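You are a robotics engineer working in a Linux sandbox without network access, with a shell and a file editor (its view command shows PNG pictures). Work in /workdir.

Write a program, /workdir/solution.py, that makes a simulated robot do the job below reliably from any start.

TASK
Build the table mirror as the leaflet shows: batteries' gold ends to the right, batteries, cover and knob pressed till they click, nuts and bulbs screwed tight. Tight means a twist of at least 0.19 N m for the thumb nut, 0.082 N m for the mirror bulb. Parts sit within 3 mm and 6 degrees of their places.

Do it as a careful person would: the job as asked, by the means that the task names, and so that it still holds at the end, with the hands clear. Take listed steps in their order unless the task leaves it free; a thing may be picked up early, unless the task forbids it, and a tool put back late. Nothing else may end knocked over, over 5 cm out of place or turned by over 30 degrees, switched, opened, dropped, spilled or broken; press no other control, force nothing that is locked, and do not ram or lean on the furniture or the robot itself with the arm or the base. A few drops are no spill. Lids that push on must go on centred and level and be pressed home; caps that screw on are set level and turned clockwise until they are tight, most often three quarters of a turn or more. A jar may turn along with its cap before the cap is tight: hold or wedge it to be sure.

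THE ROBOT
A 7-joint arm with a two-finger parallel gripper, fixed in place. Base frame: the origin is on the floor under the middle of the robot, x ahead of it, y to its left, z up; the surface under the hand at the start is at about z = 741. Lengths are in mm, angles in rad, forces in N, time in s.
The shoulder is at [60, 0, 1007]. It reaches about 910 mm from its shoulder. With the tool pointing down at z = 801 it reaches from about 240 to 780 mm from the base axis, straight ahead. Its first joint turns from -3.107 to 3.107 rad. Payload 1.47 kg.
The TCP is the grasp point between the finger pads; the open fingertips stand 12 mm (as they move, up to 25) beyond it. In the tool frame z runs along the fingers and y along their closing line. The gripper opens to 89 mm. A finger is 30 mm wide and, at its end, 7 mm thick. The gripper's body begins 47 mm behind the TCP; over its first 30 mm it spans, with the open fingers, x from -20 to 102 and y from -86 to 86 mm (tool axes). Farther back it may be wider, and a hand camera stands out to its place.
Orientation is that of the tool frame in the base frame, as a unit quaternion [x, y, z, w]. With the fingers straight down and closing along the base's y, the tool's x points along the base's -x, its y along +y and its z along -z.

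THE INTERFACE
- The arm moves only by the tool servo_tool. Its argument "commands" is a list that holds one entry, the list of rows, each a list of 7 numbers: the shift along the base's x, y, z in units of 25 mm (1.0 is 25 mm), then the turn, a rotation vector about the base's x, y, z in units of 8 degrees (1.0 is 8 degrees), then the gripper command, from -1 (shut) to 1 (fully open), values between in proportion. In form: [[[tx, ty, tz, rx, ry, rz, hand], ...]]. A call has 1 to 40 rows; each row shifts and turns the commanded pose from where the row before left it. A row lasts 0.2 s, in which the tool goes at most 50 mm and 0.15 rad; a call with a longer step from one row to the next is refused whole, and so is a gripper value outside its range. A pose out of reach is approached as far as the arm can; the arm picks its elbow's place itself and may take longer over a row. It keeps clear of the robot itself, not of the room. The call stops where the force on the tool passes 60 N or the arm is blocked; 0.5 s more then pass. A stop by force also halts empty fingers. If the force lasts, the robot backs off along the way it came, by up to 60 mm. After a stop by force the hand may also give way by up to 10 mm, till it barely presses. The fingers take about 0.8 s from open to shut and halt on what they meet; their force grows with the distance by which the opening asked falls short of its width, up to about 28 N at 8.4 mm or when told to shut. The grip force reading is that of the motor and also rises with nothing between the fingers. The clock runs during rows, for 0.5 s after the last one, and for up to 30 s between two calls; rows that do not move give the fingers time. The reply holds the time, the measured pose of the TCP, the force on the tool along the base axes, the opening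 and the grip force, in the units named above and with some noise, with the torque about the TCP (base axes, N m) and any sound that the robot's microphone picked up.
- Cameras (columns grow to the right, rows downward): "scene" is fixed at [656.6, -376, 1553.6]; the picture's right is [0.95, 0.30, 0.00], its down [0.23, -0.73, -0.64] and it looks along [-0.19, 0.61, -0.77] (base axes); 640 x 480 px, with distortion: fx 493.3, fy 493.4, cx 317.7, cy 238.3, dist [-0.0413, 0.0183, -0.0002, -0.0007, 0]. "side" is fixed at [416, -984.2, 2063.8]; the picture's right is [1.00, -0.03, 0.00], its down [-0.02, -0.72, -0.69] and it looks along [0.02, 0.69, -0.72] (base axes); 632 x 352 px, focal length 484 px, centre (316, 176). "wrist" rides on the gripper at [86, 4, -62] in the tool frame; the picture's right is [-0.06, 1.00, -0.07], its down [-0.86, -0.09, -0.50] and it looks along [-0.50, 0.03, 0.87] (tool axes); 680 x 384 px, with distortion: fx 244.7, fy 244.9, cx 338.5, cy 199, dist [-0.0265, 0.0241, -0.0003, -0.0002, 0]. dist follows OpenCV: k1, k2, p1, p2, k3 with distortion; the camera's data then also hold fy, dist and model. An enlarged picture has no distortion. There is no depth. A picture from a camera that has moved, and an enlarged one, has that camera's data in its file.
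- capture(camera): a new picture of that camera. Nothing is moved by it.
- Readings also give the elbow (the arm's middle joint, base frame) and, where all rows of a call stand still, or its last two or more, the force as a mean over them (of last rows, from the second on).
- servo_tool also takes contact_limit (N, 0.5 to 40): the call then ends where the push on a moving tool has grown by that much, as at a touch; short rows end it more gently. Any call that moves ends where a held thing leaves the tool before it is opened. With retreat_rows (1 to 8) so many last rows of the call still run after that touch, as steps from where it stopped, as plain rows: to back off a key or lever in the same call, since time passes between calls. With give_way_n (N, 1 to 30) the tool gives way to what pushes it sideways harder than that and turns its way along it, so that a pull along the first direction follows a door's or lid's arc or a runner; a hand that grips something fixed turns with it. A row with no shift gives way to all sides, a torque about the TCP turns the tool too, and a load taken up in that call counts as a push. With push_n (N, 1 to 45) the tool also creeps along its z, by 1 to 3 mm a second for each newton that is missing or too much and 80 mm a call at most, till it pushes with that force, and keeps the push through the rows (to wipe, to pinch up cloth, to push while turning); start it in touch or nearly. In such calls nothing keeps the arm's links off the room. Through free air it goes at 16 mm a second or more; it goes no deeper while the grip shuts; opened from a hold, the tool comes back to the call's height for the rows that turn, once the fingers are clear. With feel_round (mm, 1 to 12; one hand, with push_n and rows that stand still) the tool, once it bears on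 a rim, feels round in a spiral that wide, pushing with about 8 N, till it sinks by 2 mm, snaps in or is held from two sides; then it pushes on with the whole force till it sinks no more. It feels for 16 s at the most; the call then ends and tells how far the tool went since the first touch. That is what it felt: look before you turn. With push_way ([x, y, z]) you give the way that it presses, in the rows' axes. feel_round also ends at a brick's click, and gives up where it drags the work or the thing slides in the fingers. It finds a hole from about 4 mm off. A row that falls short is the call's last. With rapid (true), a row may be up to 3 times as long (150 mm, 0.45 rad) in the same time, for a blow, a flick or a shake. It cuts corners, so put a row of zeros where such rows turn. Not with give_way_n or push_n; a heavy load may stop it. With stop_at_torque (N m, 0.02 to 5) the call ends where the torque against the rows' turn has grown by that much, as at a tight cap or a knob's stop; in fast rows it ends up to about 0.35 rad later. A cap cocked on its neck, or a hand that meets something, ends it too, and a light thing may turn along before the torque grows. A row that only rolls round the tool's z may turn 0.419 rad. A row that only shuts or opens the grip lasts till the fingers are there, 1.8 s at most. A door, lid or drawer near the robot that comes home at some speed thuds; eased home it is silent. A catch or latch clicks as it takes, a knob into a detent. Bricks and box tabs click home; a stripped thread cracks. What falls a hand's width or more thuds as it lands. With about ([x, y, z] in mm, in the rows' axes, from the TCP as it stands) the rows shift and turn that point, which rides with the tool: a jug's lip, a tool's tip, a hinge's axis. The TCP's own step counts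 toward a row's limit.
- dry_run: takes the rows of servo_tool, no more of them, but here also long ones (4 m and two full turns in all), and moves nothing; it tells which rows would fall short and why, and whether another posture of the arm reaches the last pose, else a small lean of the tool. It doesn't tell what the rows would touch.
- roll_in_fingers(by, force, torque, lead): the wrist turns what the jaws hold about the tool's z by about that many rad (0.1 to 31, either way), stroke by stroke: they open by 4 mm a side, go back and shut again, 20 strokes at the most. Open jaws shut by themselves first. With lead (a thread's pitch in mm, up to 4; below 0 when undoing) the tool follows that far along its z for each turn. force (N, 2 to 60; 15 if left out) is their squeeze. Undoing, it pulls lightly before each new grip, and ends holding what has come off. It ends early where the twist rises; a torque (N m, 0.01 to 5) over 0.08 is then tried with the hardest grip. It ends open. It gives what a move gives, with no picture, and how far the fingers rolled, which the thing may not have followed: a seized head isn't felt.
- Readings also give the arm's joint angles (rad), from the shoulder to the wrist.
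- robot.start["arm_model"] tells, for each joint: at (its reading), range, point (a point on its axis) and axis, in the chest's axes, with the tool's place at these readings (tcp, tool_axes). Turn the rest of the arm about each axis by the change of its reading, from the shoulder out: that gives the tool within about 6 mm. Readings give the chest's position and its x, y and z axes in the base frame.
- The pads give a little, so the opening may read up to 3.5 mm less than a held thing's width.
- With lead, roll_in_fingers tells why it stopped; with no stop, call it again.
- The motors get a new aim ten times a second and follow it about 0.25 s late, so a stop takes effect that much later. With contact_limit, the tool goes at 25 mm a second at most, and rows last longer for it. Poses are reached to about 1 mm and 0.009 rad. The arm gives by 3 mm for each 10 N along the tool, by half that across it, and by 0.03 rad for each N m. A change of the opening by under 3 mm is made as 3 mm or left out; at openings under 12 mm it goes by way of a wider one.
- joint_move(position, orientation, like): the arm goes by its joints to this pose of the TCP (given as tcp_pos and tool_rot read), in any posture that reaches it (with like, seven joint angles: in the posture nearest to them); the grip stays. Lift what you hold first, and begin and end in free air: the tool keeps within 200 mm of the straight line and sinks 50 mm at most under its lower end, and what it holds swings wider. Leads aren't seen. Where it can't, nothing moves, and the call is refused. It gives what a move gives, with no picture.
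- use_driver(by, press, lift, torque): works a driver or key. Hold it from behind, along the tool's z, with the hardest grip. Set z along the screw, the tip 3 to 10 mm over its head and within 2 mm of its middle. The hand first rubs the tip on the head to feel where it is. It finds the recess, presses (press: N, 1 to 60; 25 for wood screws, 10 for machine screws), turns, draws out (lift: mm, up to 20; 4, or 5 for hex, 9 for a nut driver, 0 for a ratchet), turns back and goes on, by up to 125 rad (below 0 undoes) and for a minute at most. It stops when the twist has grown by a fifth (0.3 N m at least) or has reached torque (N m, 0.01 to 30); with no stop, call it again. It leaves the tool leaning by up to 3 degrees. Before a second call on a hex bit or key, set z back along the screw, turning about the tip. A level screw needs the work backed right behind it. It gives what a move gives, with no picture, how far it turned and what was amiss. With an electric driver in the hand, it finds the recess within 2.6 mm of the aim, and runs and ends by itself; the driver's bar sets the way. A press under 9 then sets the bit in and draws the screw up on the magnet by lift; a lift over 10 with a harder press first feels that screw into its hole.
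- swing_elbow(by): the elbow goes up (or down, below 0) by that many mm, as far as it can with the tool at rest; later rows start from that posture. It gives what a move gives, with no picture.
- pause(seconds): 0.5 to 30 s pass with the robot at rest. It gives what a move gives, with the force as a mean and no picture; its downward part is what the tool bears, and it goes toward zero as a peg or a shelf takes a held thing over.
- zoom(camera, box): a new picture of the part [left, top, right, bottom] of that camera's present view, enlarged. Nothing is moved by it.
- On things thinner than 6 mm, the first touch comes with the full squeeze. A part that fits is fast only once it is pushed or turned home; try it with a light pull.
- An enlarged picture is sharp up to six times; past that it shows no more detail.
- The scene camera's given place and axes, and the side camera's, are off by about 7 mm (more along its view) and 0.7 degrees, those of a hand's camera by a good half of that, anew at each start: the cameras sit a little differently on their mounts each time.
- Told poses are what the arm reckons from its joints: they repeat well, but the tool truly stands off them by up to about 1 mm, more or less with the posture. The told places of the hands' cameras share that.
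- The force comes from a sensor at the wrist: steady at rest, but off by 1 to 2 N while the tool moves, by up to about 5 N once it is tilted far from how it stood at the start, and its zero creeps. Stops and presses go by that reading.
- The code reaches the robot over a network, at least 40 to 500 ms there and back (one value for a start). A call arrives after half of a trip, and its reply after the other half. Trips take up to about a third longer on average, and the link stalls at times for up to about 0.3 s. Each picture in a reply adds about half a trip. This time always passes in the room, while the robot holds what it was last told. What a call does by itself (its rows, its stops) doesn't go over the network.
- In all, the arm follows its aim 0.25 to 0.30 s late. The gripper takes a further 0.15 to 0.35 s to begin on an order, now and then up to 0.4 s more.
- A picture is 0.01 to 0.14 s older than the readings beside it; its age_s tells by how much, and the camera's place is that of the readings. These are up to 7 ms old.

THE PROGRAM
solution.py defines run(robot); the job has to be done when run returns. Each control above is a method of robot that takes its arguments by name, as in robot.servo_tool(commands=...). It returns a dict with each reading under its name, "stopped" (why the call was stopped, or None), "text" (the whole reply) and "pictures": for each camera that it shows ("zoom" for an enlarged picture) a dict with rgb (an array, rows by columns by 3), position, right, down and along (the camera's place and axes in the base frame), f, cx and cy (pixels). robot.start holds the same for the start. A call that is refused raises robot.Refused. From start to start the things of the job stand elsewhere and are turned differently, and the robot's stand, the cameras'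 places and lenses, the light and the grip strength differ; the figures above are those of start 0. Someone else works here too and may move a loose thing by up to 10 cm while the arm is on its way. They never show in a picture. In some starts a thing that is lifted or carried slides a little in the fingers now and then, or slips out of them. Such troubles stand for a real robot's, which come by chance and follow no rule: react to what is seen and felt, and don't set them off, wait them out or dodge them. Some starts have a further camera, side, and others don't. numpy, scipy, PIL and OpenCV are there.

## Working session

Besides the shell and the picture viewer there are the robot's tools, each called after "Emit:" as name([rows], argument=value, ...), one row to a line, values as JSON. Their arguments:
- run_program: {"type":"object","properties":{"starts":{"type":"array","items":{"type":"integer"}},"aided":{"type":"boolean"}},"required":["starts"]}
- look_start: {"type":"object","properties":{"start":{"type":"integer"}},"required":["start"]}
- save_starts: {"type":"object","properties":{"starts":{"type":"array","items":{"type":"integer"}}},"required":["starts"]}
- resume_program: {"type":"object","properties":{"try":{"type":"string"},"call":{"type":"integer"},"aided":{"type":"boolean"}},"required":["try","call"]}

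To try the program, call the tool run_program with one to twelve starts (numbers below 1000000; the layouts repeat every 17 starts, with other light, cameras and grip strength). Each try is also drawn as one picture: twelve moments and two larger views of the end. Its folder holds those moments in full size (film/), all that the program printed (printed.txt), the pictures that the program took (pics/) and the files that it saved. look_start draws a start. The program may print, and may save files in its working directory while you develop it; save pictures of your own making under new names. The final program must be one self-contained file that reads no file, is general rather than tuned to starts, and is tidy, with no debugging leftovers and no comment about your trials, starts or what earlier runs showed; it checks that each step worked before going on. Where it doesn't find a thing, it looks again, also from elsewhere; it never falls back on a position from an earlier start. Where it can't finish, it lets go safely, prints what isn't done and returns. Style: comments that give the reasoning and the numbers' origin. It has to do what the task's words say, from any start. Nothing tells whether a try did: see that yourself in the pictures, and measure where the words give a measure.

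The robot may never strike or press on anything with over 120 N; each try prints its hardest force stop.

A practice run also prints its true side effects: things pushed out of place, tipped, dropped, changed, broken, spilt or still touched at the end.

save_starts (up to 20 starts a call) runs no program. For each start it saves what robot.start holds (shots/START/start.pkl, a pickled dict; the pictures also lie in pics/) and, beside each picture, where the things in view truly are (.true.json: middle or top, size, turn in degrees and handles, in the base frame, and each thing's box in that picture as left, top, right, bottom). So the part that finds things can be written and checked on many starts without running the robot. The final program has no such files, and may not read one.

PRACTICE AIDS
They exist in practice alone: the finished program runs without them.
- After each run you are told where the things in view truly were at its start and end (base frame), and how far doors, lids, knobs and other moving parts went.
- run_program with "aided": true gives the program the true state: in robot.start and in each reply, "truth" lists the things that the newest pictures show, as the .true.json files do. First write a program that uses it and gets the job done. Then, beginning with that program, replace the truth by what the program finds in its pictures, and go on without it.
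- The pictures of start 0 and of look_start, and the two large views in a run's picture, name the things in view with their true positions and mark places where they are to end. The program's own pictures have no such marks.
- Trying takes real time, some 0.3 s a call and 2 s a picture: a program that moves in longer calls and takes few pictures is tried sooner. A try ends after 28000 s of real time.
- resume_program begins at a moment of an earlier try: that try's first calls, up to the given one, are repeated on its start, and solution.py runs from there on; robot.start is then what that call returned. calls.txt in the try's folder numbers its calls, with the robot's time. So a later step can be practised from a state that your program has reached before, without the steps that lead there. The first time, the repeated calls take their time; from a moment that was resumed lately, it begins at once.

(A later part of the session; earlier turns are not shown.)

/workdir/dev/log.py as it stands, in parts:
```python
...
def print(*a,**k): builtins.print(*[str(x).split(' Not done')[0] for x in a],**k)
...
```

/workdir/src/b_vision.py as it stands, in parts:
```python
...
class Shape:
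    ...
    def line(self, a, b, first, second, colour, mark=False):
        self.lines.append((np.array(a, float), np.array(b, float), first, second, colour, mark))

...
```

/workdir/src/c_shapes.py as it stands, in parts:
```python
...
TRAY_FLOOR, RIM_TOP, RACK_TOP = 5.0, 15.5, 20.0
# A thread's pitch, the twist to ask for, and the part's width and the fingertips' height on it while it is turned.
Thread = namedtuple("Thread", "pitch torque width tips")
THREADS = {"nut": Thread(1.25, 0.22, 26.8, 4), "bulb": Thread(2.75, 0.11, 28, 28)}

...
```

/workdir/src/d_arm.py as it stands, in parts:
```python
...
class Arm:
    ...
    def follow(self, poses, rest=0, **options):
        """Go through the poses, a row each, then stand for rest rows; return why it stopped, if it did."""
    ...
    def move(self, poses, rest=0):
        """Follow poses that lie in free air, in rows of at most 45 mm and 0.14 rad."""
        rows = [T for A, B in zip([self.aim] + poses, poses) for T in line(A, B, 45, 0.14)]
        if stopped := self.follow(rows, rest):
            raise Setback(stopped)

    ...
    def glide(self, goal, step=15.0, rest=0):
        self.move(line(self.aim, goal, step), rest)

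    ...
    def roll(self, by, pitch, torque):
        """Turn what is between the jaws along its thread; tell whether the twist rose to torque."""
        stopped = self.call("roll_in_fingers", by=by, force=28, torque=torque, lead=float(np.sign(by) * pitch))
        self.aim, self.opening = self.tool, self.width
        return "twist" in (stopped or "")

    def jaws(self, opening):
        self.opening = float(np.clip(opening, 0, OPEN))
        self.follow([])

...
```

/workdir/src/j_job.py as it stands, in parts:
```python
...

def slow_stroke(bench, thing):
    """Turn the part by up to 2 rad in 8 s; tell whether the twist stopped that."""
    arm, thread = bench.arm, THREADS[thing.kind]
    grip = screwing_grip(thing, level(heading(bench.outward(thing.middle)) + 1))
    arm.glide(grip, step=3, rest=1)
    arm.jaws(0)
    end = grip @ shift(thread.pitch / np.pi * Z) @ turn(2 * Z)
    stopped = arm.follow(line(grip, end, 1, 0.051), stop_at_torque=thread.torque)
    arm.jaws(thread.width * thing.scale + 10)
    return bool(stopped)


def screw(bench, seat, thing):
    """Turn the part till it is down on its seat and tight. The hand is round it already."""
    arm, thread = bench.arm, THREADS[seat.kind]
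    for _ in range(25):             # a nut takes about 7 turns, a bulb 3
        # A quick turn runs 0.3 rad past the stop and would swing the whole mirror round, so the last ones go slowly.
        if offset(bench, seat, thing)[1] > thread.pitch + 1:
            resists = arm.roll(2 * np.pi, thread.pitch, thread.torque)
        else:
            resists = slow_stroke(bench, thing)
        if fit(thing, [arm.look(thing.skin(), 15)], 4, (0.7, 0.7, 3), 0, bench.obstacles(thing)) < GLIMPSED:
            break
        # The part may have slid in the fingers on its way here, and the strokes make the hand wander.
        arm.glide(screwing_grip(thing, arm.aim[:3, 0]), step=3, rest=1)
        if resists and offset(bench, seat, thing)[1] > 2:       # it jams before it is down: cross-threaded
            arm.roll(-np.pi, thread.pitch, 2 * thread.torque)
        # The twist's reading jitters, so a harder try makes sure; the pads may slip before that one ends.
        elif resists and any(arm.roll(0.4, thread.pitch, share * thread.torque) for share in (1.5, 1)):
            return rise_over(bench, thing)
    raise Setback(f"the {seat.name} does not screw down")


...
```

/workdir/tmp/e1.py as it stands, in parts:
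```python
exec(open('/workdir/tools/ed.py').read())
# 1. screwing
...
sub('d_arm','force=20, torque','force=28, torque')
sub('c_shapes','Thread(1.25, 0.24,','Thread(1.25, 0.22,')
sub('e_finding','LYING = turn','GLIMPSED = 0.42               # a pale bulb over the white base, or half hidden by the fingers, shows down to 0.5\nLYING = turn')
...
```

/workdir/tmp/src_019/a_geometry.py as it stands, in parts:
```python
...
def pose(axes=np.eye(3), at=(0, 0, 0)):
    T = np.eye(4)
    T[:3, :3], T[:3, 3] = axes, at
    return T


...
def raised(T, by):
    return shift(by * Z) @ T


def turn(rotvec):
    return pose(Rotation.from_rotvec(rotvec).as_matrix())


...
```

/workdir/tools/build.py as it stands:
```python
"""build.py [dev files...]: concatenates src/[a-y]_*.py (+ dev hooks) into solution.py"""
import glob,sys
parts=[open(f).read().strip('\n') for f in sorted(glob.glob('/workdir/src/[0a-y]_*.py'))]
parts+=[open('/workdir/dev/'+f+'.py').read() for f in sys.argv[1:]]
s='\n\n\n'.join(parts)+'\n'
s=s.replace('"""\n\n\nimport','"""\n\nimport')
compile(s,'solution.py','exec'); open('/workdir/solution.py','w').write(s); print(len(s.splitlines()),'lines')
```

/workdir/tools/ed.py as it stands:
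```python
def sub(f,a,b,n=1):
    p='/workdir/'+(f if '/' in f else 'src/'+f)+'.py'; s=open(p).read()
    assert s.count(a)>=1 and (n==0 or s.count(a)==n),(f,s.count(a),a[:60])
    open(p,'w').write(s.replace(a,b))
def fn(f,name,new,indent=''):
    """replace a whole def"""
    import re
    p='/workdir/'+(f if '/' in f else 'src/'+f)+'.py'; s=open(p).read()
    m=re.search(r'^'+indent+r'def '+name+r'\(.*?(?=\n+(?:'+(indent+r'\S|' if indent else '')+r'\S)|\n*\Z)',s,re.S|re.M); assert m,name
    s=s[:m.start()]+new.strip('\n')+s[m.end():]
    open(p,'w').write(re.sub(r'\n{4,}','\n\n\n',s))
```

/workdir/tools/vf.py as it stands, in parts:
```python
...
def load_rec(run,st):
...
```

```bash
cd /workdir; grep -E '=====|roll_|stop_at_torque|< track_base|< offset' runs/020_start62/log.txt | sed -E "s/q3,7 [-0-9.]+ [-0-9.]+//; s/'force': 28, //; s/the twist at the wrist rose to the torque asked for/TWIST/; s/ +/ /g; s/err \[[^]]*\]//" | cut -c1-230
```

```text
===== mount left nut t 492.0
 < offset [ 397.72 -173.51 0. ] cpu 0.0
 < offset [ 291.81 -178.67 0. ] cpu 0.0
 < track_base (True, array([494.07, 232.12, 750.37]), np.float64(-52.36248255825841)) cpu 0.1
 < offset [0.16 8.06 0. ] cpu 0.0
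 . 585.3 roll_ {'by': 6.283185307179586, 'torque': 0.22, 'lead': 1.25} [468.5, 338.3, 963.2]  F [-1.17 -0.33 -1.38] M [0.04, -0.18, 0.0] w 41.1 0.0 fingers rolled: 6.283 | strokes: 3
 < offset [0.57 6.86 0. ] cpu 0.0
 . 616.3 roll_ {'by': 6.283185307179586, 'torque': 0.22, 'lead': 1.25} [467.9, 339.7, 963.4]  F [-0.79 -0.39 -1.21] M [0.09, -0.12, 0.0] w 41.1 0.1 fingers rolled: 6.283 | strokes: 3
 < offset [0.5 5.78 0. ] cpu 0.0
 . 646.8 roll_ {'by': 6.283185307179586, 'torque': 0.22, 'lead': 1.25} [468.2, 339.2, 962.7]  F [-0.84 -0.25 -1.05] M [0.06, -0.13, 0.0] w 41.1 0.1 fingers rolled: 6.283 | strokes: 3
 < offset [0.26 4.41 0. ] cpu 0.0
 . 677.0 roll_ {'by': 6.283185307179586, 'torque': 0.22, 'lead': 1.25} [468.9, 338.7, 960.0]  F [-1.41 -0.56 -1.19] M [0.08, -0.22, -0.01] w 41.1 0.0 fingers rolled: 6.283 | strokes: 3
 < offset [0.71 3.16 0. ] cpu 0.0
 . 707.3 roll_ {'by': 6.283185307179586, 'torque': 0.22, 'lead': 1.25} [468.6, 338.3, 960.0]  F [-1.15 -0.2 -1.37] M [0.03, -0.19, 0.0] w 41.1 0.1 fingers rolled: 6.283 | strokes: 3
 < offset [0.3 2.07 0. ] cpu 0.0
 . 725.6 servo 40 {'stop_at_torque': 0.22} [467.5, 338.8, 959.8]  F [-1.3 -0.3 -1.3] M [0.05, -0.19, 0.01] w 26.5 27.8 
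 < offset [0.54 1.76 0. ] cpu 0.0
 . 742.9 servo 40 {'stop_at_torque': 0.22} [467.3, 338.9, 959.3]  F [-1.3 -0.9 -1.4] M [0.16, -0.19, -0.01] w 26.5 28.4 
 < offset [0.59 1.34 0. ] cpu 0.0
 . 760.5 servo 40 {'stop_at_torque': 0.22} [467.6, 338.8, 959.3]  F [-0.7 -0.8 -1.4] M [0.14, -0.12, 0.0] w 26.8 28.0 
 < offset [0.49 0.87 0. ] cpu 0.0
 . 778.2 servo 40 {'stop_at_torque': 0.22} [467.6, 338.9, 959.4]  F [-0.7 -0.6 -1.4] M [0.11, -0.12, -0.01] w 27.3 27.7 
 < offset [0.34 0.49 0. ] cpu 0.0
 . 796.6 servo 40 {'stop_at_torque': 0.22} [467.0, 339.0, 959.5]  F [-0.8 -0.1 -1. ] M [-0.23, -0.04, 0.07] w 27.3 28.2 stopped in row 40: the torque grew by the amount asked; the commanded pose is now the measured one
 < offset [0.6 0.08 0. ] cpu 0.0
 . 805.5 roll_ {'by': 0.4, 'torque': 0.33, 'lead': 1.25} [467.6, 338.4, 957.2]  F [-1.31 -0.57 -1.38] M [0.11, -0.18, 0.0] w 40.8 0.0 fingers rolled: 0.401 | strokes: 1
 . 817.7 roll_ {'by': 0.4, 'torque': 0.22, 'lead': 1.25} [467.6, 338.0, 957.1]  F [-0.77 -0.76 -1.32] M [0.13, -0.13, 0.0] w 40.8 0.1 fingers rolled: 0.0 | strokes: 2 | stopped: TWIST
 < track_base (True, array([493.69, 232.15, 750.37]), np.float64(-51.9376181649171)) cpu 0.1
 < offset [ 0.35 -0.37 0.19] cpu 0.0
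===== mount right nut t 821.0
 < offset [ 336.69 -173.66 0. ] cpu 0.0
 < track_base (False, array([493.4 , 232.51, 750.37]), np.float64(-52.03411579832224)) cpu 0.3
===== mount right nut t 850.0
 < offset [ 289.61 -173.04 0. ] cpu 0.0
 < track_base (True, array([494.11, 232.05, 750.37]), np.float64(-51.95545977269916)) cpu 0.1
 < offset [0.29 7.97 0. ] cpu 0.0
 . 917.0 roll_ {'by': 6.283185307179586, 'torque': 0.22, 'lead': 1.25} [591.2, 180.1, 963.9]  F [-0.77 -0.54 -1.49] M [0.08, -0.11, 0.01] w 40.8 0.1 fingers rolled: 6.283 | strokes: 3
 < offset [0.35 7.02 0. ] cpu 0.0
 . 947.2 roll_ {'by': 6.283185307179586, 'torque': 0.22, 'lead': 1.25} [591.3, 180.5, 963.7]  F [-1.38 -0.67 -1.6 ] M [0.1, -0.21, 0.0] w 40.8 0.2 fingers rolled: 6.283 | strokes: 3
 < offset [0.6 5.66 0. ] cpu 0.0
 . 977.3 roll_ {'by': 6.283185307179586, 'torque': 0.22, 'lead': 1.25} [591.0, 180.0, 962.8]  F [-0.93 -1.02 -1.69] M [0.17, -0.15, 0.0] w 40.8 0.0 fingers rolled: 6.283 | strokes: 3
 < offset [0.64 4.35 0. ] cpu 0.0
 . 1007.9 roll_ {'by': 6.283185307179586, 'torque': 0.22, 'lead': 1.25} [591.0, 180.7, 961.3]  F [-1.08 -0.37 -1.46] M [0.06, -0.17, -0.01] w 40.8 0.0 fingers rolled: 6.283 | strokes: 3
 < offset [0.75 3.05 0. ] cpu 0.0
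 . 1038.8 roll_ {'by': 6.283185307179586, 'torque': 0.22, 'lead': 1.25} [590.2, 180.0, 959.0]  F [-1.23 -0.21 -1.33] M [0.05, -0.2, 0.0] w 40.8 0.0 fingers rolled: 6.283 | strokes: 3
 < offset [1. 2.13 0. ] cpu 0.0
 . 1053.8 servo 40 {'stop_at_torque': 0.22} [590.3, 180.3, 959.9]  F [0.9 1.8 0.3] M [-0.04, -0.37, -0.02] w 26.8 28.3 
 < offset [0.49 2.68 0. ] cpu 0.0
 . 1096.5 roll_ {'by': 6.283185307179586, 'torque': 0.22, 'lead': 1.25} [589.7, 178.8, 957.4]  F [-1.45 -0.43 -2.26] M [0.02, -0.22, 0.0] w 40.8 0.1 fingers rolled: 6.283 | strokes: 4
 < offset [2.15 0.81 0. ] cpu 0.0
 . 1112.0 servo 40 {'stop_at_torque': 0.22} [589.9, 178.4, 958.2]  F [-1.4 -0.6 -1.4] M [0.07, -0.24, 0.0] w 26.8 28.0 
 < offset [2.13 0.12 0. ] cpu 0.0
 . 1129.3 servo 40 {'stop_at_torque': 0.22} [590.3, 178.5, 957.9]  F [-2.9 -1. -0.6] M [0.28, -0.27, -0.2] w 26.5 27.9 stopped in row 36: the torque grew by the amount asked; the commanded pose is now the measured one
 < offset [1.89 0.03 0. ] cpu 0.0
 . 1145.0 roll_ {'by': 0.4, 'torque': 0.33, 'lead': 1.25} [589.8, 178.4, 958.2]  F [-1.34 -0.75 -1.63] M [0.13, -0.2, -0.01] w 40.8 0.0 fingers rolled: 0.0 | strokes: 2 | stopped: TWIST
 < track_base (False, array([483.24, 232.86, 750.37]), np.float64(-54.315497574279284)) cpu 0.3
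 < offset [0.3 0.68 0.37] cpu 0.0
===== mount left bulb t 1152.1
 < offset [ 370.74 -171.41 0. ] cpu 0.0
 < track_base (True, array([483.31, 232.6 , 750.37]), np.float64(-54.317755670020695)) cpu 0.1
 < track_base (True, array([483.38, 232.72, 750.37]), np.float64(-54.310619873436465)) cpu 0.1
 < offset [0.65 7.82 0. ] cpu 0.0
 . 1214.7 roll_ {'by': 6.283185307179586, 'torque': 0.11, 'lead': 2.75} [489.9, 301.9, 989.6]  F [-1.7 -0.69 -1.53] M [0.11, -0.25, 0.0] w 40.8 0.0 fingers rolled: 6.283 | strokes: 4
 < offset [1.65 5.51 0. ] cpu 0.0
 . 1245.5 roll_ {'by': 6.283185307179586, 'torque': 0.11, 'lead': 2.75} [490.1, 302.1, 986.2]  F [-1.28 -0.54 -1.72] M [0.08, -0.2, -0.01] w 40.8 0.1 fingers rolled: 6.283 | strokes: 4
 < offset [2.04 3.06 0. ] cpu 0.0
 . 1259.4 servo 40 {'stop_at_torque': 0.11} [490.2, 301.5, 985.4]  F [-3. -3.9 -1.8] M [0.16, -0.21, 0.0] w 28.1 27.4 
 < offset [1.35 1.51 0. ] cpu 0.0
 . 1276.7 servo 40 {'stop_at_torque': 0.11} [489.6, 301.8, 984.4]  F [-3.9 0.7 -1.3] M [0.14, -0.26, 0.0] w 27.6 27.9 
 < offset [1.42 0.88 0. ] cpu 0.0
 . 1290.7 servo 40 {'stop_at_torque': 0.11} [489.5, 301.5, 985.1]  F [-2. -0.9 -1.7] M [0.11, -0.22, -0.09] w 27.3 28.1 stopped in row 16: the torque grew by the amount asked; the commanded pose is now the measured one
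 < offset [1.84 0.77 0. ] cpu 0.0
 . 1305.8 roll_ {'by': 0.4, 'torque': 0.165, 'lead': 2.75} [489.7, 301.9, 984.3]  F [-1.57 -1.09 -1.51] M [0.14, -0.2, -0.01] w 40.8 0.0 fingers rolled: 0.017 | strokes: 2 | stopped: TWIST
 < track_base (False, array([474.99, 233.65, 750.37]), np.float64(-60.7925404784303)) cpu 0.4
 < offset [1.03 0.77 1.18] cpu 0.0
===== mount middle bulb t 1311.5
 < offset [ 438.43 -174.78 0. ] cpu 0.0
 < track_base (True, array([475.32, 233.47, 750.37]), np.float64(-60.713108443593235)) cpu 0.1
 < track_base (True, array([475.55, 233.74, 750.37]), np.float64(-60.70475820999829)) cpu 0.1
 < offset [0.63 7.96 0. ] cpu 0.0
 . 1365.0 roll_ {'by': 6.283185307179586, 'torque': 0.11, 'lead': 2.75} [515.6, 255.6, 988.8]  F [-1.52 -0.3 -1.33] M [0.1, -0.2, -0.01] w 41.1 0.0 fingers rolled: 6.283 | strokes: 3
 < offset [0.46 6.08 0. ] cpu 0.0
 . 1404.3 roll_ {'by': 6.283185307179586, 'torque': 0.11, 'lead': 2.75} [515.2, 255.7, 988.1]  F [-1.01 -0.19 -0.9 ] M [0.04, -0.15, -0.01] w 41.1 0.1 fingers rolled: 6.283 | strokes: 4
 < offset [1.48 2.68 0. ] cpu 0.0
 . 1418.8 servo 40 {'stop_at_torque': 0.11} [515.4, 255.6, 984.1]  F [-0.7 -0.4 -1.4] M [0.1, -0.19, -0.02] w 28.1 28.9 
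 < offset [1.3 1.73 0. ] cpu 0.0
 . 1436.9 servo 40 {'stop_at_torque': 0.11} [514.4, 256.0, 983.9]  F [-1.6 1.9 -1.1] M [0.09, -0.26, 0.0] w 27.3 28.2 
 < offset [1.13 0.96 0. ] cpu 0.0
 . 1450.7 servo 40 {'stop_at_torque': 0.11} [515.2, 254.4, 984.8]  F [ 1.2 -0.1 -1.2] M [0.14, -0.2, -0.06] w 27.6 27.9 stopped in row 16: the torque grew by the amount asked; the commanded pose is now the measured one
 < offset [2.34 0.37 0. ] cpu 0.0
 . 1466.2 roll_ {'by': 0.4, 'torque': 0.165, 'lead': 2.75} [515.3, 255.5, 984.3]  F [-1.06 -0.58 -1.14] M [0.07, -0.17, -0.01] w 41.1 0.2 fingers rolled: 0.017 | strokes: 2 | stopped: TWIST
 < track_base (False, array([473.26, 240.79, 750.37]), np.float64(-69.98761561371253)) cpu 0.4
 < offset [0.07 0.02 0.96] cpu 0.0
```

```bash
cd /workdir && cat > tools/yaw.py <<'EOF'
"""yaw.py run start t0 t1: true base yaw and the yaws of mounted nuts and bulbs relative to it"""
exec(open('/workdir/tools/vf.py').read().split("if __name__")[0])
run,st,t0,t1=sys.argv[1],int(sys.argv[2]),float(sys.argv[3]),float(sys.argv[4])
V,F,O=load_rec(run,st); last=None
for o in O:
    if o[0]=='truth' and t0<=o[1]<=t1:
        tr=o[3]['things'] if isinstance(o[3],dict) else o[3]
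        row=[(t['name'].split()[-1],[round(x,1) for x in t['centre']],t['yaw']) for t in tr if 'base' in t['name'] or 'bar' in t['name'] or ('nut' in t['name'] or 'bulb' in t['name']) and t['centre'][2]>880]
        b=[r for r in row if r[0] in('base',)]
        row=[(r[0],r[1] if r[0]=='base' else r[1][2],r[2]) for r in row if r[0]!='bar' or not b]
        if row!=last and row: print(o[1],row)
        last=row
EOF
python3 tools/yaw.py 020 62 770 822 | cut -c1-200; python3 tools/yaw.py 020 62 1030 1152 | cut -c1-200;  python3 tools/yaw.py 020 62 1200 1312 | cut -c1-200; python3 tools/yaw.py 020 62 1360 1480 | cut -c1-200
```

```text
Traceback (most recent call last):
  File "/workdir/tools/yaw.py", line 6, in <module>
    if o[0]=='truth' and t0<=o[1]<=t1:
                         ^^^^^^^^^^^^
TypeError: '<=' not supported between instances of 'float' and 'NoneType'
Traceback (most recent call last):
  File "/workdir/tools/yaw.py", line 6, in <module>
    if o[0]=='truth' and t0<=o[1]<=t1:
                         ^^^^^^^^^^^^
TypeError: '<=' not supported between instances of 'float' and 'NoneType'
Traceback (most recent call last):
  File "/workdir/tools/yaw.py", line 6, in <module>
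    if o[0]=='truth' and t0<=o[1]<=t1:
                         ^^^^^^^^^^^^
TypeError: '<=' not supported between instances of 'float' and 'NoneType'
Traceback (most recent call last):
  File "/workdir/tools/yaw.py", line 6, in <module>
    if o[0]=='truth' and t0<=o[1]<=t1:
                         ^^^^^^^^^^^^
TypeError: '<=' not supported between instances of 'float' and 'NoneType'
```

```bash
cd /workdir && cat > tools/yaw.py <<'EOF'
"""yaw.py run start t0 t1: true base yaw and the yaws of mounted nuts and bulbs relative to it"""
exec(open('/workdir/tools/vf.py').read().split("if __name__")[0])
import re
run,st,t0,t1=sys.argv[1],int(sys.argv[2]),float(sys.argv[3]),float(sys.argv[4])
V,F,O=load_rec(run,st); last=None; when={}; t=0
for l in open(f'/workdir/runs/{run}_start{st}/log.txt'):
    if m:=re.match(r' +\. ([\d.]+) ',l): t=float(m[1])
    elif m:=re.match(r' +fit \d+ \w+ v(\d+)',l): when.setdefault(int(m[1]),t)
for o in O:
    if o[0]=='truth' and t0<=when.get(o[2],-1)<=t1:
        tr=o[3]['things'] if isinstance(o[3],dict) else o[3]
        row=[(t['name'].split()[-1],[round(x,1) for x in t['centre']],t['yaw']) for t in tr if 'base' in t['name'] or 'bar' in t['name'] or ('nut' in t['name'] or 'bulb' in t['name']) and t['centre'][2]>880]
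        b=[r for r in row if r[0] in('base',)]
        row=[(r[0],r[1][:2] if r[0] in('base','bar') else r[1][2],r[2]) for r in row if r[0]!='bar' or not b]
        if row!=last and row: print(when[o[2]],*row)
        last=row
EOF
python3 tools/yaw.py 020 62 770 822 | cut -c1-200; python3 tools/yaw.py 020 62 1030 1152 | cut -c1-200;  python3 tools/yaw.py 020 62 1200 1312 | cut -c1-200; python3 tools/yaw.py 020 62 1360 1480 | cut -c1-200
```

```text
779.5 ('base', [495.0, 232.0], -52.0) ('nut', 936.0, -169.0)
797.9 ('base', [495.0, 232.0], -52.0) ('nut', 936.0, 77.0)
821.0 ('base', [495.0, 232.0], -52.0) ('nut', 936.0, 66.0)
1038.8 ('base', [494.0, 233.0], -52.0) ('nut', 938.0, 53.0) ('nut', 936.0, 66.0)
1056.3 ('base', [494.0, 232.0], -52.0) ('nut', 938.0, 54.0) ('nut', 936.0, 66.0)
1096.5 ('base', [493.0, 232.0], -52.0) ('nut', 936.0, 55.0) ('nut', 936.0, 66.0)
1113.2 ('base', [493.0, 232.0], -52.0) ('nut', 936.0, -59.0) ('nut', 936.0, 66.0)
1130.8 ('base', [493.0, 232.0], -52.0) ('nut', 936.0, -159.0) ('nut', 936.0, 66.0)
1149.6 ('base', [484.0, 233.0], -54.0) ('nut', 936.0, -167.0) ('nut', 936.0, 64.0)
1214.7 ('base', [484.0, 233.0], -54.0) ('nut', 936.0, -167.0) ('nut', 936.0, 64.0) ('bulb', 966.0, 99.0)
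1245.5 ('base', [484.0, 233.0], -54.0) ('nut', 936.0, -167.0) ('nut', 936.0, 64.0) ('bulb', 963.0, 98.0)
1260.6 ('base', [484.0, 233.0], -54.0) ('nut', 936.0, -167.0) ('nut', 936.0, 64.0) ('bulb', 962.0, -16.0)
1277.9 ('base', [485.0, 233.0], -54.0) ('nut', 936.0, -167.0) ('nut', 936.0, 64.0) ('bulb', 961.0, -130.0)
1291.9 ('base', [483.0, 233.0], -56.0) ('nut', 936.0, -168.0) ('nut', 936.0, 63.0) ('bulb', 961.0, -169.0)
1309.7 ('base', [476.0, 233.0], -61.0) ('nut', 936.0, -173.0) ('nut', 936.0, 58.0) ('bulb', 961.0, -172.0)
1365.0 ('base', [477.0, 234.0], -61.0) ('nut', 936.0, -173.0) ('nut', 936.0, 58.0) ('bulb', 961.0, -172.0) ('bulb', 966.0, 1.0)
1404.3 ('base', [477.0, 234.0], -61.0) ('nut', 936.0, -173.0) ('nut', 936.0, 58.0) ('bulb', 961.0, -172.0) ('bulb', 963.0, 1.0)
1420.9 ('base', [477.0, 234.0], -61.0) ('nut', 936.0, -173.0) ('nut', 936.0, 58.0) ('bulb', 961.0, -172.0) ('bulb', 962.0, -113.0)
1438.4 ('base', [477.0, 234.0], -61.0) ('nut', 936.0, -173.0) ('nut', 936.0, 58.0) ('bulb', 961.0, -172.0) ('bulb', 961.0, 132.0)
1452.0 ('base', [477.0, 235.0], -63.0) ('nut', 936.0, -175.0) ('nut', 936.0, 56.0) ('bulb', 961.0, -175.0) ('bulb', 961.0, 92.0)
1470.1 ('base', [474.0, 240.0], -70.0) ('nut', 936.0, 178.0) ('nut', 936.0, 49.0) ('bulb', 961.0, 178.0) ('bulb', 961.0, 86.0)
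```

```bash
cd /workdir && awk '$1=="." && $2>1037 && $2<1115' runs/020_start62/log.txt | sed -E "s/ +/ /g" | cut -c1-260
```

```text
 . 1038.8 roll_ {'by': 6.283185307179586, 'force': 28, 'torque': 0.22, 'lead': 1.25} [590.2, 180.0, 959.0] err [-0.5 -0.57 -1.72] F [-1.23 -0.21 -1.33] M [0.05, -0.2, 0.0] w 40.8 0.0 q3,7 -0.194 2.756 fingers rolled: 6.283 | strokes: 3
 . 1040.0 servo 2 [590.2, 180.9, 959.7] err [-0.33 0.15 -0.1 ] F [-1.1 -0.5 -1.5] M [0.08, -0.18, -0.01] w 40.8 0.1 q3,7 -0.194 2.759 
 . 1043.7 servo 26 [590.4, 179.9, 959.6] err [-0.13 -0.85 -0.2 ] F [-1.7 -0.4 -1.5] M [0.05, -0.26, 0.0] w 40.8 0.1 q3,7 -2.098 3.058 out of reach, approached as far as the arm can: row 11 (row 11: joint 7 at its end (1 is at the shoulder); short by 0.0 mm and
 . 1045.0 servo 1 [590.5, 180.4, 959.9] err [-0.03 -0.35 0.1 ] F [-1.22 0.49 -1.26] M [0.09, -0.28, 0.01] w 26.8 27.4 q3,7 -2.098 3.058 
 . 1053.8 servo 40 {'stop_at_torque': 0.22} [590.3, 180.3, 959.9] err [-0.23 -0.45 0.49] F [0.9 1.8 0.3] M [-0.04, -0.37, -0.02] w 26.8 28.3 q3,7 -2.133 3.061 
 . 1056.3 servo 1 [590.1, 181.6, 959.8] err [-0.43 0.85 0.39] F [-1.76 -0.31 -1.42] M [0.06, -0.24, 0.0] w 36.9 0.0 q3,7 -2.133 3.065 
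 . 1057.5 servo 2 [589.2, 180.9, 959.1] err [-1.6 0.61 -1.25] F [-1.3 -0.2 -1.7] M [0.03, -0.21, 0.0] w 36.9 0.1 q3,7 -2.098 3.061 
 . 1096.5 roll_ {'by': 6.283185307179586, 'force': 28, 'torque': 0.22, 'lead': 1.25} [589.7, 178.8, 957.4] err [-1.1 -1.49 -2.95] F [-1.45 -0.43 -2.26] M [0.02, -0.22, 0.0] w 40.8 0.1 q3,7 -1.253 0.236 fingers rolled: 6.283 | strokes: 4
 . 1097.8 servo 2 [589.8, 178.3, 958.6] err [-0.12 0.06 0.11] F [-1.3 -0.6 -1.3] M [0.09, -0.2, 0.0] w 40.8 0.1 q3,7 -1.253 0.227 
 . 1102.0 servo 18 [589.9, 178.4, 958.6] err [-0.02 0.16 0.11] F [-1.3 -0.7 -1.3] M [0.09, -0.21, 0.0] w 40.8 0.0 q3,7 -0.942 -1.258 
 . 1103.3 servo 1 [589.6, 178.7, 958.6] err [-0.32 0.46 0.11] F [-2.14 -0.65 -0.88] M [0.13, -0.16, 0.0] w 26.8 27.8 q3,7 -0.942 -1.258 
 . 1112.0 servo 40 {'stop_at_torque': 0.22} [589.9, 178.4, 958.2] err [-0.02 0.16 0.11] F [-1.4 -0.6 -1.4] M [0.07, -0.24, 0.0] w 26.8 28.0 q3,7 -1.302 0.559 
 . 1113.2 servo 1 [589.9, 178.4, 958.2] err [-0.02 0.16 0.11] F [-1.42 -0.42 -1.41] M [0.04, -0.22, -0.01] w 36.9 0.2 q3,7 -1.3 0.559 
 . 1114.5 servo 2 [589.9, 178.4, 958.2] err [0.13 0. 0.4 ] F [-1.4 -0.4 -1.3] M [0.06, -0.21, 0.0] w 36.9 0.0 q3,7 -1.3 0.559 
```

```bash
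cd /workdir && cat > tmp/e2.py <<'EOF'
exec(open('/workdir/tools/ed.py').read())
fn('j_job','slow_stroke','''
def slow_stroke(arm, thread, by, torque):
    """Grip the part and turn it at 0.25 rad a second; tell whether the twist rose to torque.

    On a smooth table the mirror turns along from about 0.2 N m. So the hand
    aims 3 mm too low, which holds it down with about 10 N.
    """
    half_back = turn((-1 - arm.reading["joint angles"][6]) / 2 * Z)     # in one piece it might go the wrong way round
    arm.move([arm.aim @ half_back, arm.aim @ half_back @ half_back], rest=1)
    arm.jaws(0)
    grip, start = arm.aim, raised(arm.aim, -3)
    arm.glide(start, step=1.5, rest=1)
    end = raised(start, -thread.pitch * by / (2 * np.pi)) @ turn(by * Z)
    stopped = arm.follow(line(start, end, 1, 0.051), stop_at_torque=torque)
    arm.jaws(thread.width + 10)
    arm.glide(pose(arm.aim[:3, :3], grip[:3, 3]))
    return bool(stopped)
''')
sub('j_job','resists = slow_stroke(bench, thing)','resists = slow_stroke(arm, thread, 2, thread.torque)')
sub('j_job','any(arm.roll(0.4, thread.pitch, share * thread.torque) for','any(slow_stroke(arm, thread, 0.4, share * thread.torque) for')
sub('c_shapes','0.22, 26.8, 4)','0.22, 26.8, 6)')
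EOF
python3 tmp/e2.py && python3 tools/build.py log goon resume
```

```text
2090 lines
```

Emit:
resume_program(try="019_start62", call=356, aided=true)

```text
start 62: the program ran to its end; ended at 1416 s after 350 calls; force stops 0; side effects: none; picture: runs/021_start62/film.png
truly, at the start (base frame, mm): table mirror base middle [494.0, 230.0, 847.0], turned -52.0 degrees; grooved pillar middle [234.0, 475.0, 820.0], turned -54.0 degrees; grooved pillar middle [276.0, 377.0, 820.0], turned -71.0 degrees; mirror pane middle [305.0, 467.0, 817.0], turned 121.0 degrees; light bar middle [199.0, 396.0, 778.0], turned 109.0 degrees; brush cup middle [641.0, -175.0, 783.0], turned 25.0 degrees; battery middle [563.0, -26.0, 762.0], turned -133.0 degrees; battery middle [673.0, -83.0, 762.0], turned 131.0 degrees; battery cover middle [585.0, -110.0, 762.0], turned 43.0 degrees; thumb nut middle [726.0, -129.0, 762.0], turned 23.0 degrees; thumb nut middle [651.0, -14.0, 762.0], turned -143.0 degrees; mirror bulb middle [667.0, 137.0, 763.0], turned 52.0 degrees; mirror bulb middle [693.0, -9.0, 789.0], turned 65.0 degrees; mirror bulb middle [767.0, -103.0, 786.0], turned -43.0 degrees; dimmer knob middle [575.0, 39.0, 763.0], turned -71.0 degrees; mirror frame tray middle [234.0, 424.0, 763.0], turned -59.0 degrees
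truly, at the end (base frame, mm): table mirror base middle [494.0, 237.0, 847.0], turned -53.0 degrees; grooved pillar middle [589.0, 186.0, 847.0], turned 126.0 degrees; grooved pillar middle [470.0, 343.0, 847.0], turned -53.0 degrees; mirror pane middle [529.0, 265.0, 849.0], turned 127.0 degrees; light bar middle [530.0, 264.0, 927.0], turned 127.0 degrees; brush cup middle [641.0, -175.0, 783.0], turned 25.0 degrees; battery cover middle [473.0, 221.0, 788.0], turned 127.0 degrees; thumb nut middle [591.0, 183.0, 936.0], turned -99.0 degrees; thumb nut middle [468.0, 344.0, 936.0], turned 77.0 degrees; mirror bulb middle [667.0, 137.0, 763.0], turned 52.0 degrees; mirror bulb middle [498.0, 306.0, 961.0], turned -176.0 degrees; mirror bulb middle [530.0, 264.0, 961.0], turned 88.0 degrees; dimmer knob middle [575.0, 39.0, 763.0], turned -71.0 degrees; table mirror leaflet middle [844.0, 248.0, 882.0], turned -60.0 degrees
The table mirror is built.
```

```bash
cd /workdir; grep -E '=====|stop_at_torque' runs/021_start62/log.txt | sed -E "s/q3,7 [-0-9.]+ [-0-9.]+//; s/: the torque grew.*//; s/'stop_at_torque': //; s/ +/ /g; s/\[[0-9.]+, [0-9.]+, ([0-9.]+)\] err/\1/" | cut -c1-200; python3 tools/yaw.py 021 62 760 1480 | cut -c1-200 | tail -22
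```

```text
===== mount left nut t 492.0
 . 758.2 servo 40 {0.22} 960.5 [0.11 0.15 3.2 ] F [-1.7 -1. 1.7] M [-0.2, -0.16, 0.0] w 26.8 27.4 
 . 776.1 servo 40 {0.22} 960.7 [0. 0. 0.] F [-0.7 -0.9 -1.5] M [0.35, -0.16, -0.16] w 26.5 27.8 stopped in row 34
 . 787.2 servo 8 {0.33} 959.2 [0. 0. 0.] F [ 0. 0.6 -1.6] M [0.0, 0.2, -0.16] w 26.5 27.8 stopped in row 4
===== mount right nut t 792.8
 . 1016.2 servo 40 {0.22} 962.0 [ 0.23 -0.28 3.56] F [-2.2 -2. 3. ] M [-0.03, -0.06, 0.01] w 26.8 28.1 
 . 1035.3 servo 40 {0.22} 962.1 [-0.22 0.07 4.1 ] F [-2.6 -1.6 3.5] M [-0.01, -0.18, 0.01] w 26.5 27.5 
 . 1054.3 servo 40 {0.22} 961.7 [-0.75 0.61 4.2 ] F [-2.7 -0.2 2.6] M [-0.01, -0.08, 0.01] w 26.8 28.0 
 . 1073.2 servo 40 {0.22} 961.9 [-0.15 0.25 4.65] F [-1.8 -1.4 3.5] M [-0.1, 0.02, 0.01] w 27.3 27.5 
 . 1093.0 servo 40 {0.22} 961.4 [0. 0. 0.] F [ 0. -0.6 -1.1] M [-0.05, -0.05, 0.0] w 27.3 27.8 stopped in row 40
 . 1104.8 servo 8 {0.33} 959.4 [0. 0. 0.] F [-1.8 -0.4 -0.1] M [0.12, 0.05, -0.18] w 26.5 27.7 stopped in row 5
===== mount left bulb t 1110.3
 . 1210.0 servo 40 {0.11} 985.1 [-0.51 1.11 2.63] F [-4. -0.3 1.6] M [0.05, -0.15, 0.0] w 28.1 27.9 
 . 1228.8 servo 40 {0.11} 984.7 [-0.57 1.09 3.79] F [-6.3 -1. 2.2] M [0.0, -0.09, -0.01] w 27.6 28.4 
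 . 1244.7 servo 40 {0.11} 985.2 [0. 0. 0.] F [-0.8 -0.5 -1.8] M [0.09, -0.19, -0.02] w 27.6 27.8 stopped in row 15
 . 1254.1 servo 8 {0.165} 984.3 [0. 0. 0.] F [-0.7 0.1 -1.5] M [0.15, -0.26, -0.06] w 28.1 27.8 stopped in row 3
===== mount middle bulb t 1260.4
 . 1366.1 servo 40 {0.11} 985.7 [-0.6 1.17 3.26] F [-0.6 0. 2. ] M [0.07, -0.17, 0.0] w 27.6 27.7 
 . 1385.0 servo 40 {0.11} 984.8 [-0.71 0.72 3.9 ] F [-2.5 0.4 1.4] M [0.04, -0.2, 0.0] w 27.6 28.5 
 . 1399.4 servo 40 {0.11} 985.4 [0. 0. 0.] F [-1.7 -0.9 -1.3] M [0.14, -0.15, -0.05] w 27.3 27.6 stopped in row 13
 . 1408.1 servo 8 {0.165} 982.8 [0. 0. 0.] F [ 0. -0.1 -0.7] M [0.1, -0.18, -0.04] w 28.1 28.0 stopped in row 3
997.7 ('base', [493.0, 234.0], -52.0) ('nut', 938.0, 115.0) ('nut', 936.0, 78.0)
1018.8 ('base', [493.0, 234.0], -52.0) ('nut', 937.0, 2.0) ('nut', 936.0, 78.0)
1037.8 ('base', [493.0, 234.0], -52.0) ('nut', 937.0, -112.0) ('nut', 936.0, 78.0)
1056.7 ('base', [493.0, 234.0], -52.0) ('nut', 936.0, 133.0) ('nut', 936.0, 78.0)
1075.8 ('base', [493.0, 234.0], -52.0) ('nut', 936.0, 19.0) ('nut', 936.0, 78.0)
1095.1 ('base', [493.0, 234.0], -52.0) ('nut', 936.0, -93.0) ('nut', 936.0, 78.0)
1110.3 ('base', [493.0, 234.0], -52.0) ('nut', 936.0, -98.0) ('nut', 936.0, 78.0)
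1131.6 ('base', [493.0, 234.0], -52.0) ('nut', 936.0, -98.0) ('nut', 936.0, 78.0) ('bulb', 995.0, 93.0)
1161.9 ('base', [493.0, 234.0], -51.0) ('nut', 936.0, -98.0) ('nut', 936.0, 78.0) ('bulb', 966.0, 91.0)
1191.5 ('base', [493.0, 234.0], -51.0) ('nut', 936.0, -98.0) ('nut', 936.0, 78.0) ('bulb', 963.0, 90.0)
1212.3 ('base', [493.0, 235.0], -51.0) ('nut', 936.0, -98.0) ('nut', 936.0, 78.0) ('bulb', 962.0, -24.0)
1231.8 ('base', [493.0, 235.0], -51.0) ('nut', 936.0, -98.0) ('nut', 936.0, 78.0) ('bulb', 961.0, -138.0)
1247.0 ('base', [493.0, 236.0], -52.0) ('nut', 936.0, -98.0) ('nut', 936.0, 78.0) ('bulb', 961.0, -177.0)
1260.4 ('base', [493.0, 236.0], -52.0) ('nut', 936.0, -98.0) ('nut', 936.0, 78.0) ('bulb', 961.0, -176.0)
1284.5 ('base', [493.0, 236.0], -52.0) ('nut', 936.0, -98.0) ('nut', 936.0, 78.0) ('bulb', 961.0, -176.0) ('bulb', 999.0, -3.0)
1289.2 ('base', [493.0, 236.0], -52.0) ('nut', 936.0, -98.0) ('nut', 936.0, 78.0) ('bulb', 961.0, -176.0) ('bulb', 996.0, -3.0)
1315.4 ('base', [494.0, 236.0], -52.0) ('nut', 936.0, -98.0) ('nut', 936.0, 78.0) ('bulb', 961.0, -176.0) ('bulb', 966.0, -14.0)
1346.5 ('base', [494.0, 236.0], -52.0) ('nut', 936.0, -98.0) ('nut', 936.0, 78.0) ('bulb', 961.0, -176.0) ('bulb', 963.0, -14.0)
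1368.3 ('base', [493.0, 236.0], -52.0) ('nut', 936.0, -98.0) ('nut', 936.0, 78.0) ('bulb', 961.0, -176.0) ('bulb', 962.0, -129.0)
1387.1 ('base', [493.0, 236.0], -52.0) ('nut', 936.0, -98.0) ('nut', 936.0, 78.0) ('bulb', 961.0, -176.0) ('bulb', 961.0, 117.0)
1401.5 ('base', [494.0, 237.0], -53.0) ('nut', 936.0, -99.0) ('nut', 936.0, 77.0) ('bulb', 961.0, -176.0) ('bulb', 961.0, 89.0)
1414.3 ('base', [494.0, 237.0], -53.0) ('nut', 936.0, -99.0) ('nut', 936.0, 77.0) ('bulb', 961.0, -176.0) ('bulb', 961.0, 88.0)
```

```bash
cd /workdir && cat > tmp/e3.py <<'EOF'
exec(open('/workdir/tools/ed.py').read())
sub('c_shapes','''# A thread's pitch, the twist to ask for, and the part's width and the fingertips' height on it while it is turned.
Thread = namedtuple("Thread", "pitch torque width tips")
THREADS = {"nut": Thread(1.25, 0.22, 26.8, 6), "bulb": Thread(2.75, 0.11, 28, 28)}''',
'''# A thread's pitch; the task's twist with 0.03 N m to spare; that twist plus the reading's jitter, which
# is up to 0.2 N m on the knurled nut; the part's width; and the fingertips' height on it while it is turned.
Thread = namedtuple("Thread", "pitch torque sure width tips")
THREADS = {"nut": Thread(1.25, 0.22, 0.42, 26.8, 6), "bulb": Thread(2.75, 0.11, 0.165, 28, 28)}''')
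sub('j_job','any(slow_stroke(arm, thread, 0.4, share * thread.torque) for share in (1.5, 1))','any(slow_stroke(arm, thread, 0.4, torque) for torque in (thread.sure, thread.torque))')
sub('j_job','down with about 10 N','down with about 5 N')
EOF
python3 tmp/e3.py && python3 tools/build.py log goon && sed -n '/^def slow_stroke/,/^def straddle/p' src/j_job.py; python3 -c "
for l in (13,4,11,0,1,3,5,10,14,2,7): print(l,[s for s in range(68,140) if s%17==l])"; cat tools/tight.py
```

```text
2079 lines
def slow_stroke(arm, thread, by, torque):
    """Grip the part and turn it at 0.25 rad a second; tell whether the twist rose to torque.

    On a smooth table the mirror turns along from about 0.2 N m. So the hand
    aims 3 mm too low, which holds it down with about 5 N.
    """
    half_back = turn((-1 - arm.reading["joint angles"][6]) / 2 * Z)     # in one piece it might go the wrong way round
    arm.move([arm.aim @ half_back, arm.aim @ half_back @ half_back], rest=1)
    arm.jaws(0)
    grip, start = arm.aim, raised(arm.aim, -3)
    arm.glide(start, step=1.5, rest=1)
    end = raised(start, -thread.pitch * by / (2 * np.pi)) @ turn(by * Z)
    stopped = arm.follow(line(start, end, 1, 0.051), stop_at_torque=torque)
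    arm.jaws(thread.width + 10)
    arm.glide(pose(arm.aim[:3, :3], grip[:3, 3]))
    return bool(stopped)


def screw(bench, seat, thing):
    """Turn the part till it is down on its seat and tight. The hand is round it already."""
    arm, thread = bench.arm, THREADS[seat.kind]
    for _ in range(25):             # a nut takes about 7 turns, a bulb 3
        # A quick turn runs 0.3 rad past the stop and would swing the whole mirror round, so the last ones go slowly.
        if offset(bench, seat, thing)[1] > thread.pitch + 1:
            resists = arm.roll(2 * np.pi, thread.pitch, thread.torque)
        else:
            resists = slow_stroke(arm, thread, 2, thread.torque)
        if fit(thing, [arm.look(thing.skin(), 15)], 4, (0.7, 0.7, 3), 0, bench.obstacles(thing)) < GLIMPSED:
            break
        # The part may have slid in the fingers on its way here, and the strokes make the hand wander.
        arm.glide(screwing_grip(thing, arm.aim[:3, 0]), step=3, rest=1)
        if resists and offset(bench, seat, thing)[1] > 2:       # it jams before it is down: cross-threaded
            arm.roll(-np.pi, thread.pitch, 2 * thread.torque)
        # The twist's reading jitters, so a harder try makes sure; the pads may slip before that one ends.
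        elif resists and any(slow_stroke(arm, thread, 0.4, torque) for torque in (thread.sure, thread.torque)):
            return rise_over(bench, thing)
    raise Setback(f"the {seat.name} does not screw down")


def straddle(bench, thing):
13 [81, 98, 115, 132]
4 [72, 89, 106, 123]
11 [79, 96, 113, 130]
0 [68, 85, 102, 119, 136]
1 [69, 86, 103, 120, 137]
3 [71, 88, 105, 122, 139]
5 [73, 90, 107, 124]
10 [78, 95, 112, 129]
14 [82, 99, 116, 133]
2 [70, 87, 104, 121, 138]
7 [75, 92, 109, 126]
exec(open('/workdir/tools/vf.py').read().split("if __name__")[0])
import re,glob
for run in sys.argv[1:]:
  for f in sorted(glob.glob(f'/workdir/runs/{run}_start*/log.txt')):
    st=int(re.search(r'start(\d+)',f)[1]); L=open(f).read().split('\n')
    TR={}
    with open(f.replace('log.txt','rec.pkl'),'rb') as p:
        while True:
            try: o=pickle.load(p)
            except Exception: break
            if o[0]=='truth': TR[o[2]]=o[3]
    out=[]
    for i,l in enumerate(L):
        if l.startswith(' > screw'):
            kind=l.split()[3]; seq=[]; last=None; rolled=None
            for m in L[i+1:]:
                if m.startswith('====='): break
                if r:=re.search(r'fingers rolled: (\S+)',m): rolled='%d%s'%(np.degrees(float(r[1])),'T'*('twist' in m))
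                if r:=re.match(r'  fit \d+ '+kind+r' v(\d+)\+1 .* at \[(.*?)\]',m):
                    at=np.array(r[2].split(),float); ts=[t for t in TR.get(int(r[1]),[]) if t['name'].endswith(kind)]
                    if not ts: continue
                    t=min(ts,key=lambda t:np.linalg.norm(t['centre']-at))
                    if last is not None: seq.append('%s/%d'%(rolled,(last-t['yaw']+5)%360-5))
                    last=t['yaw']
            if kind=='nut': out.append(' '.join(seq[-3:]))
    if out: print(run,st,' | '.join(out))
```

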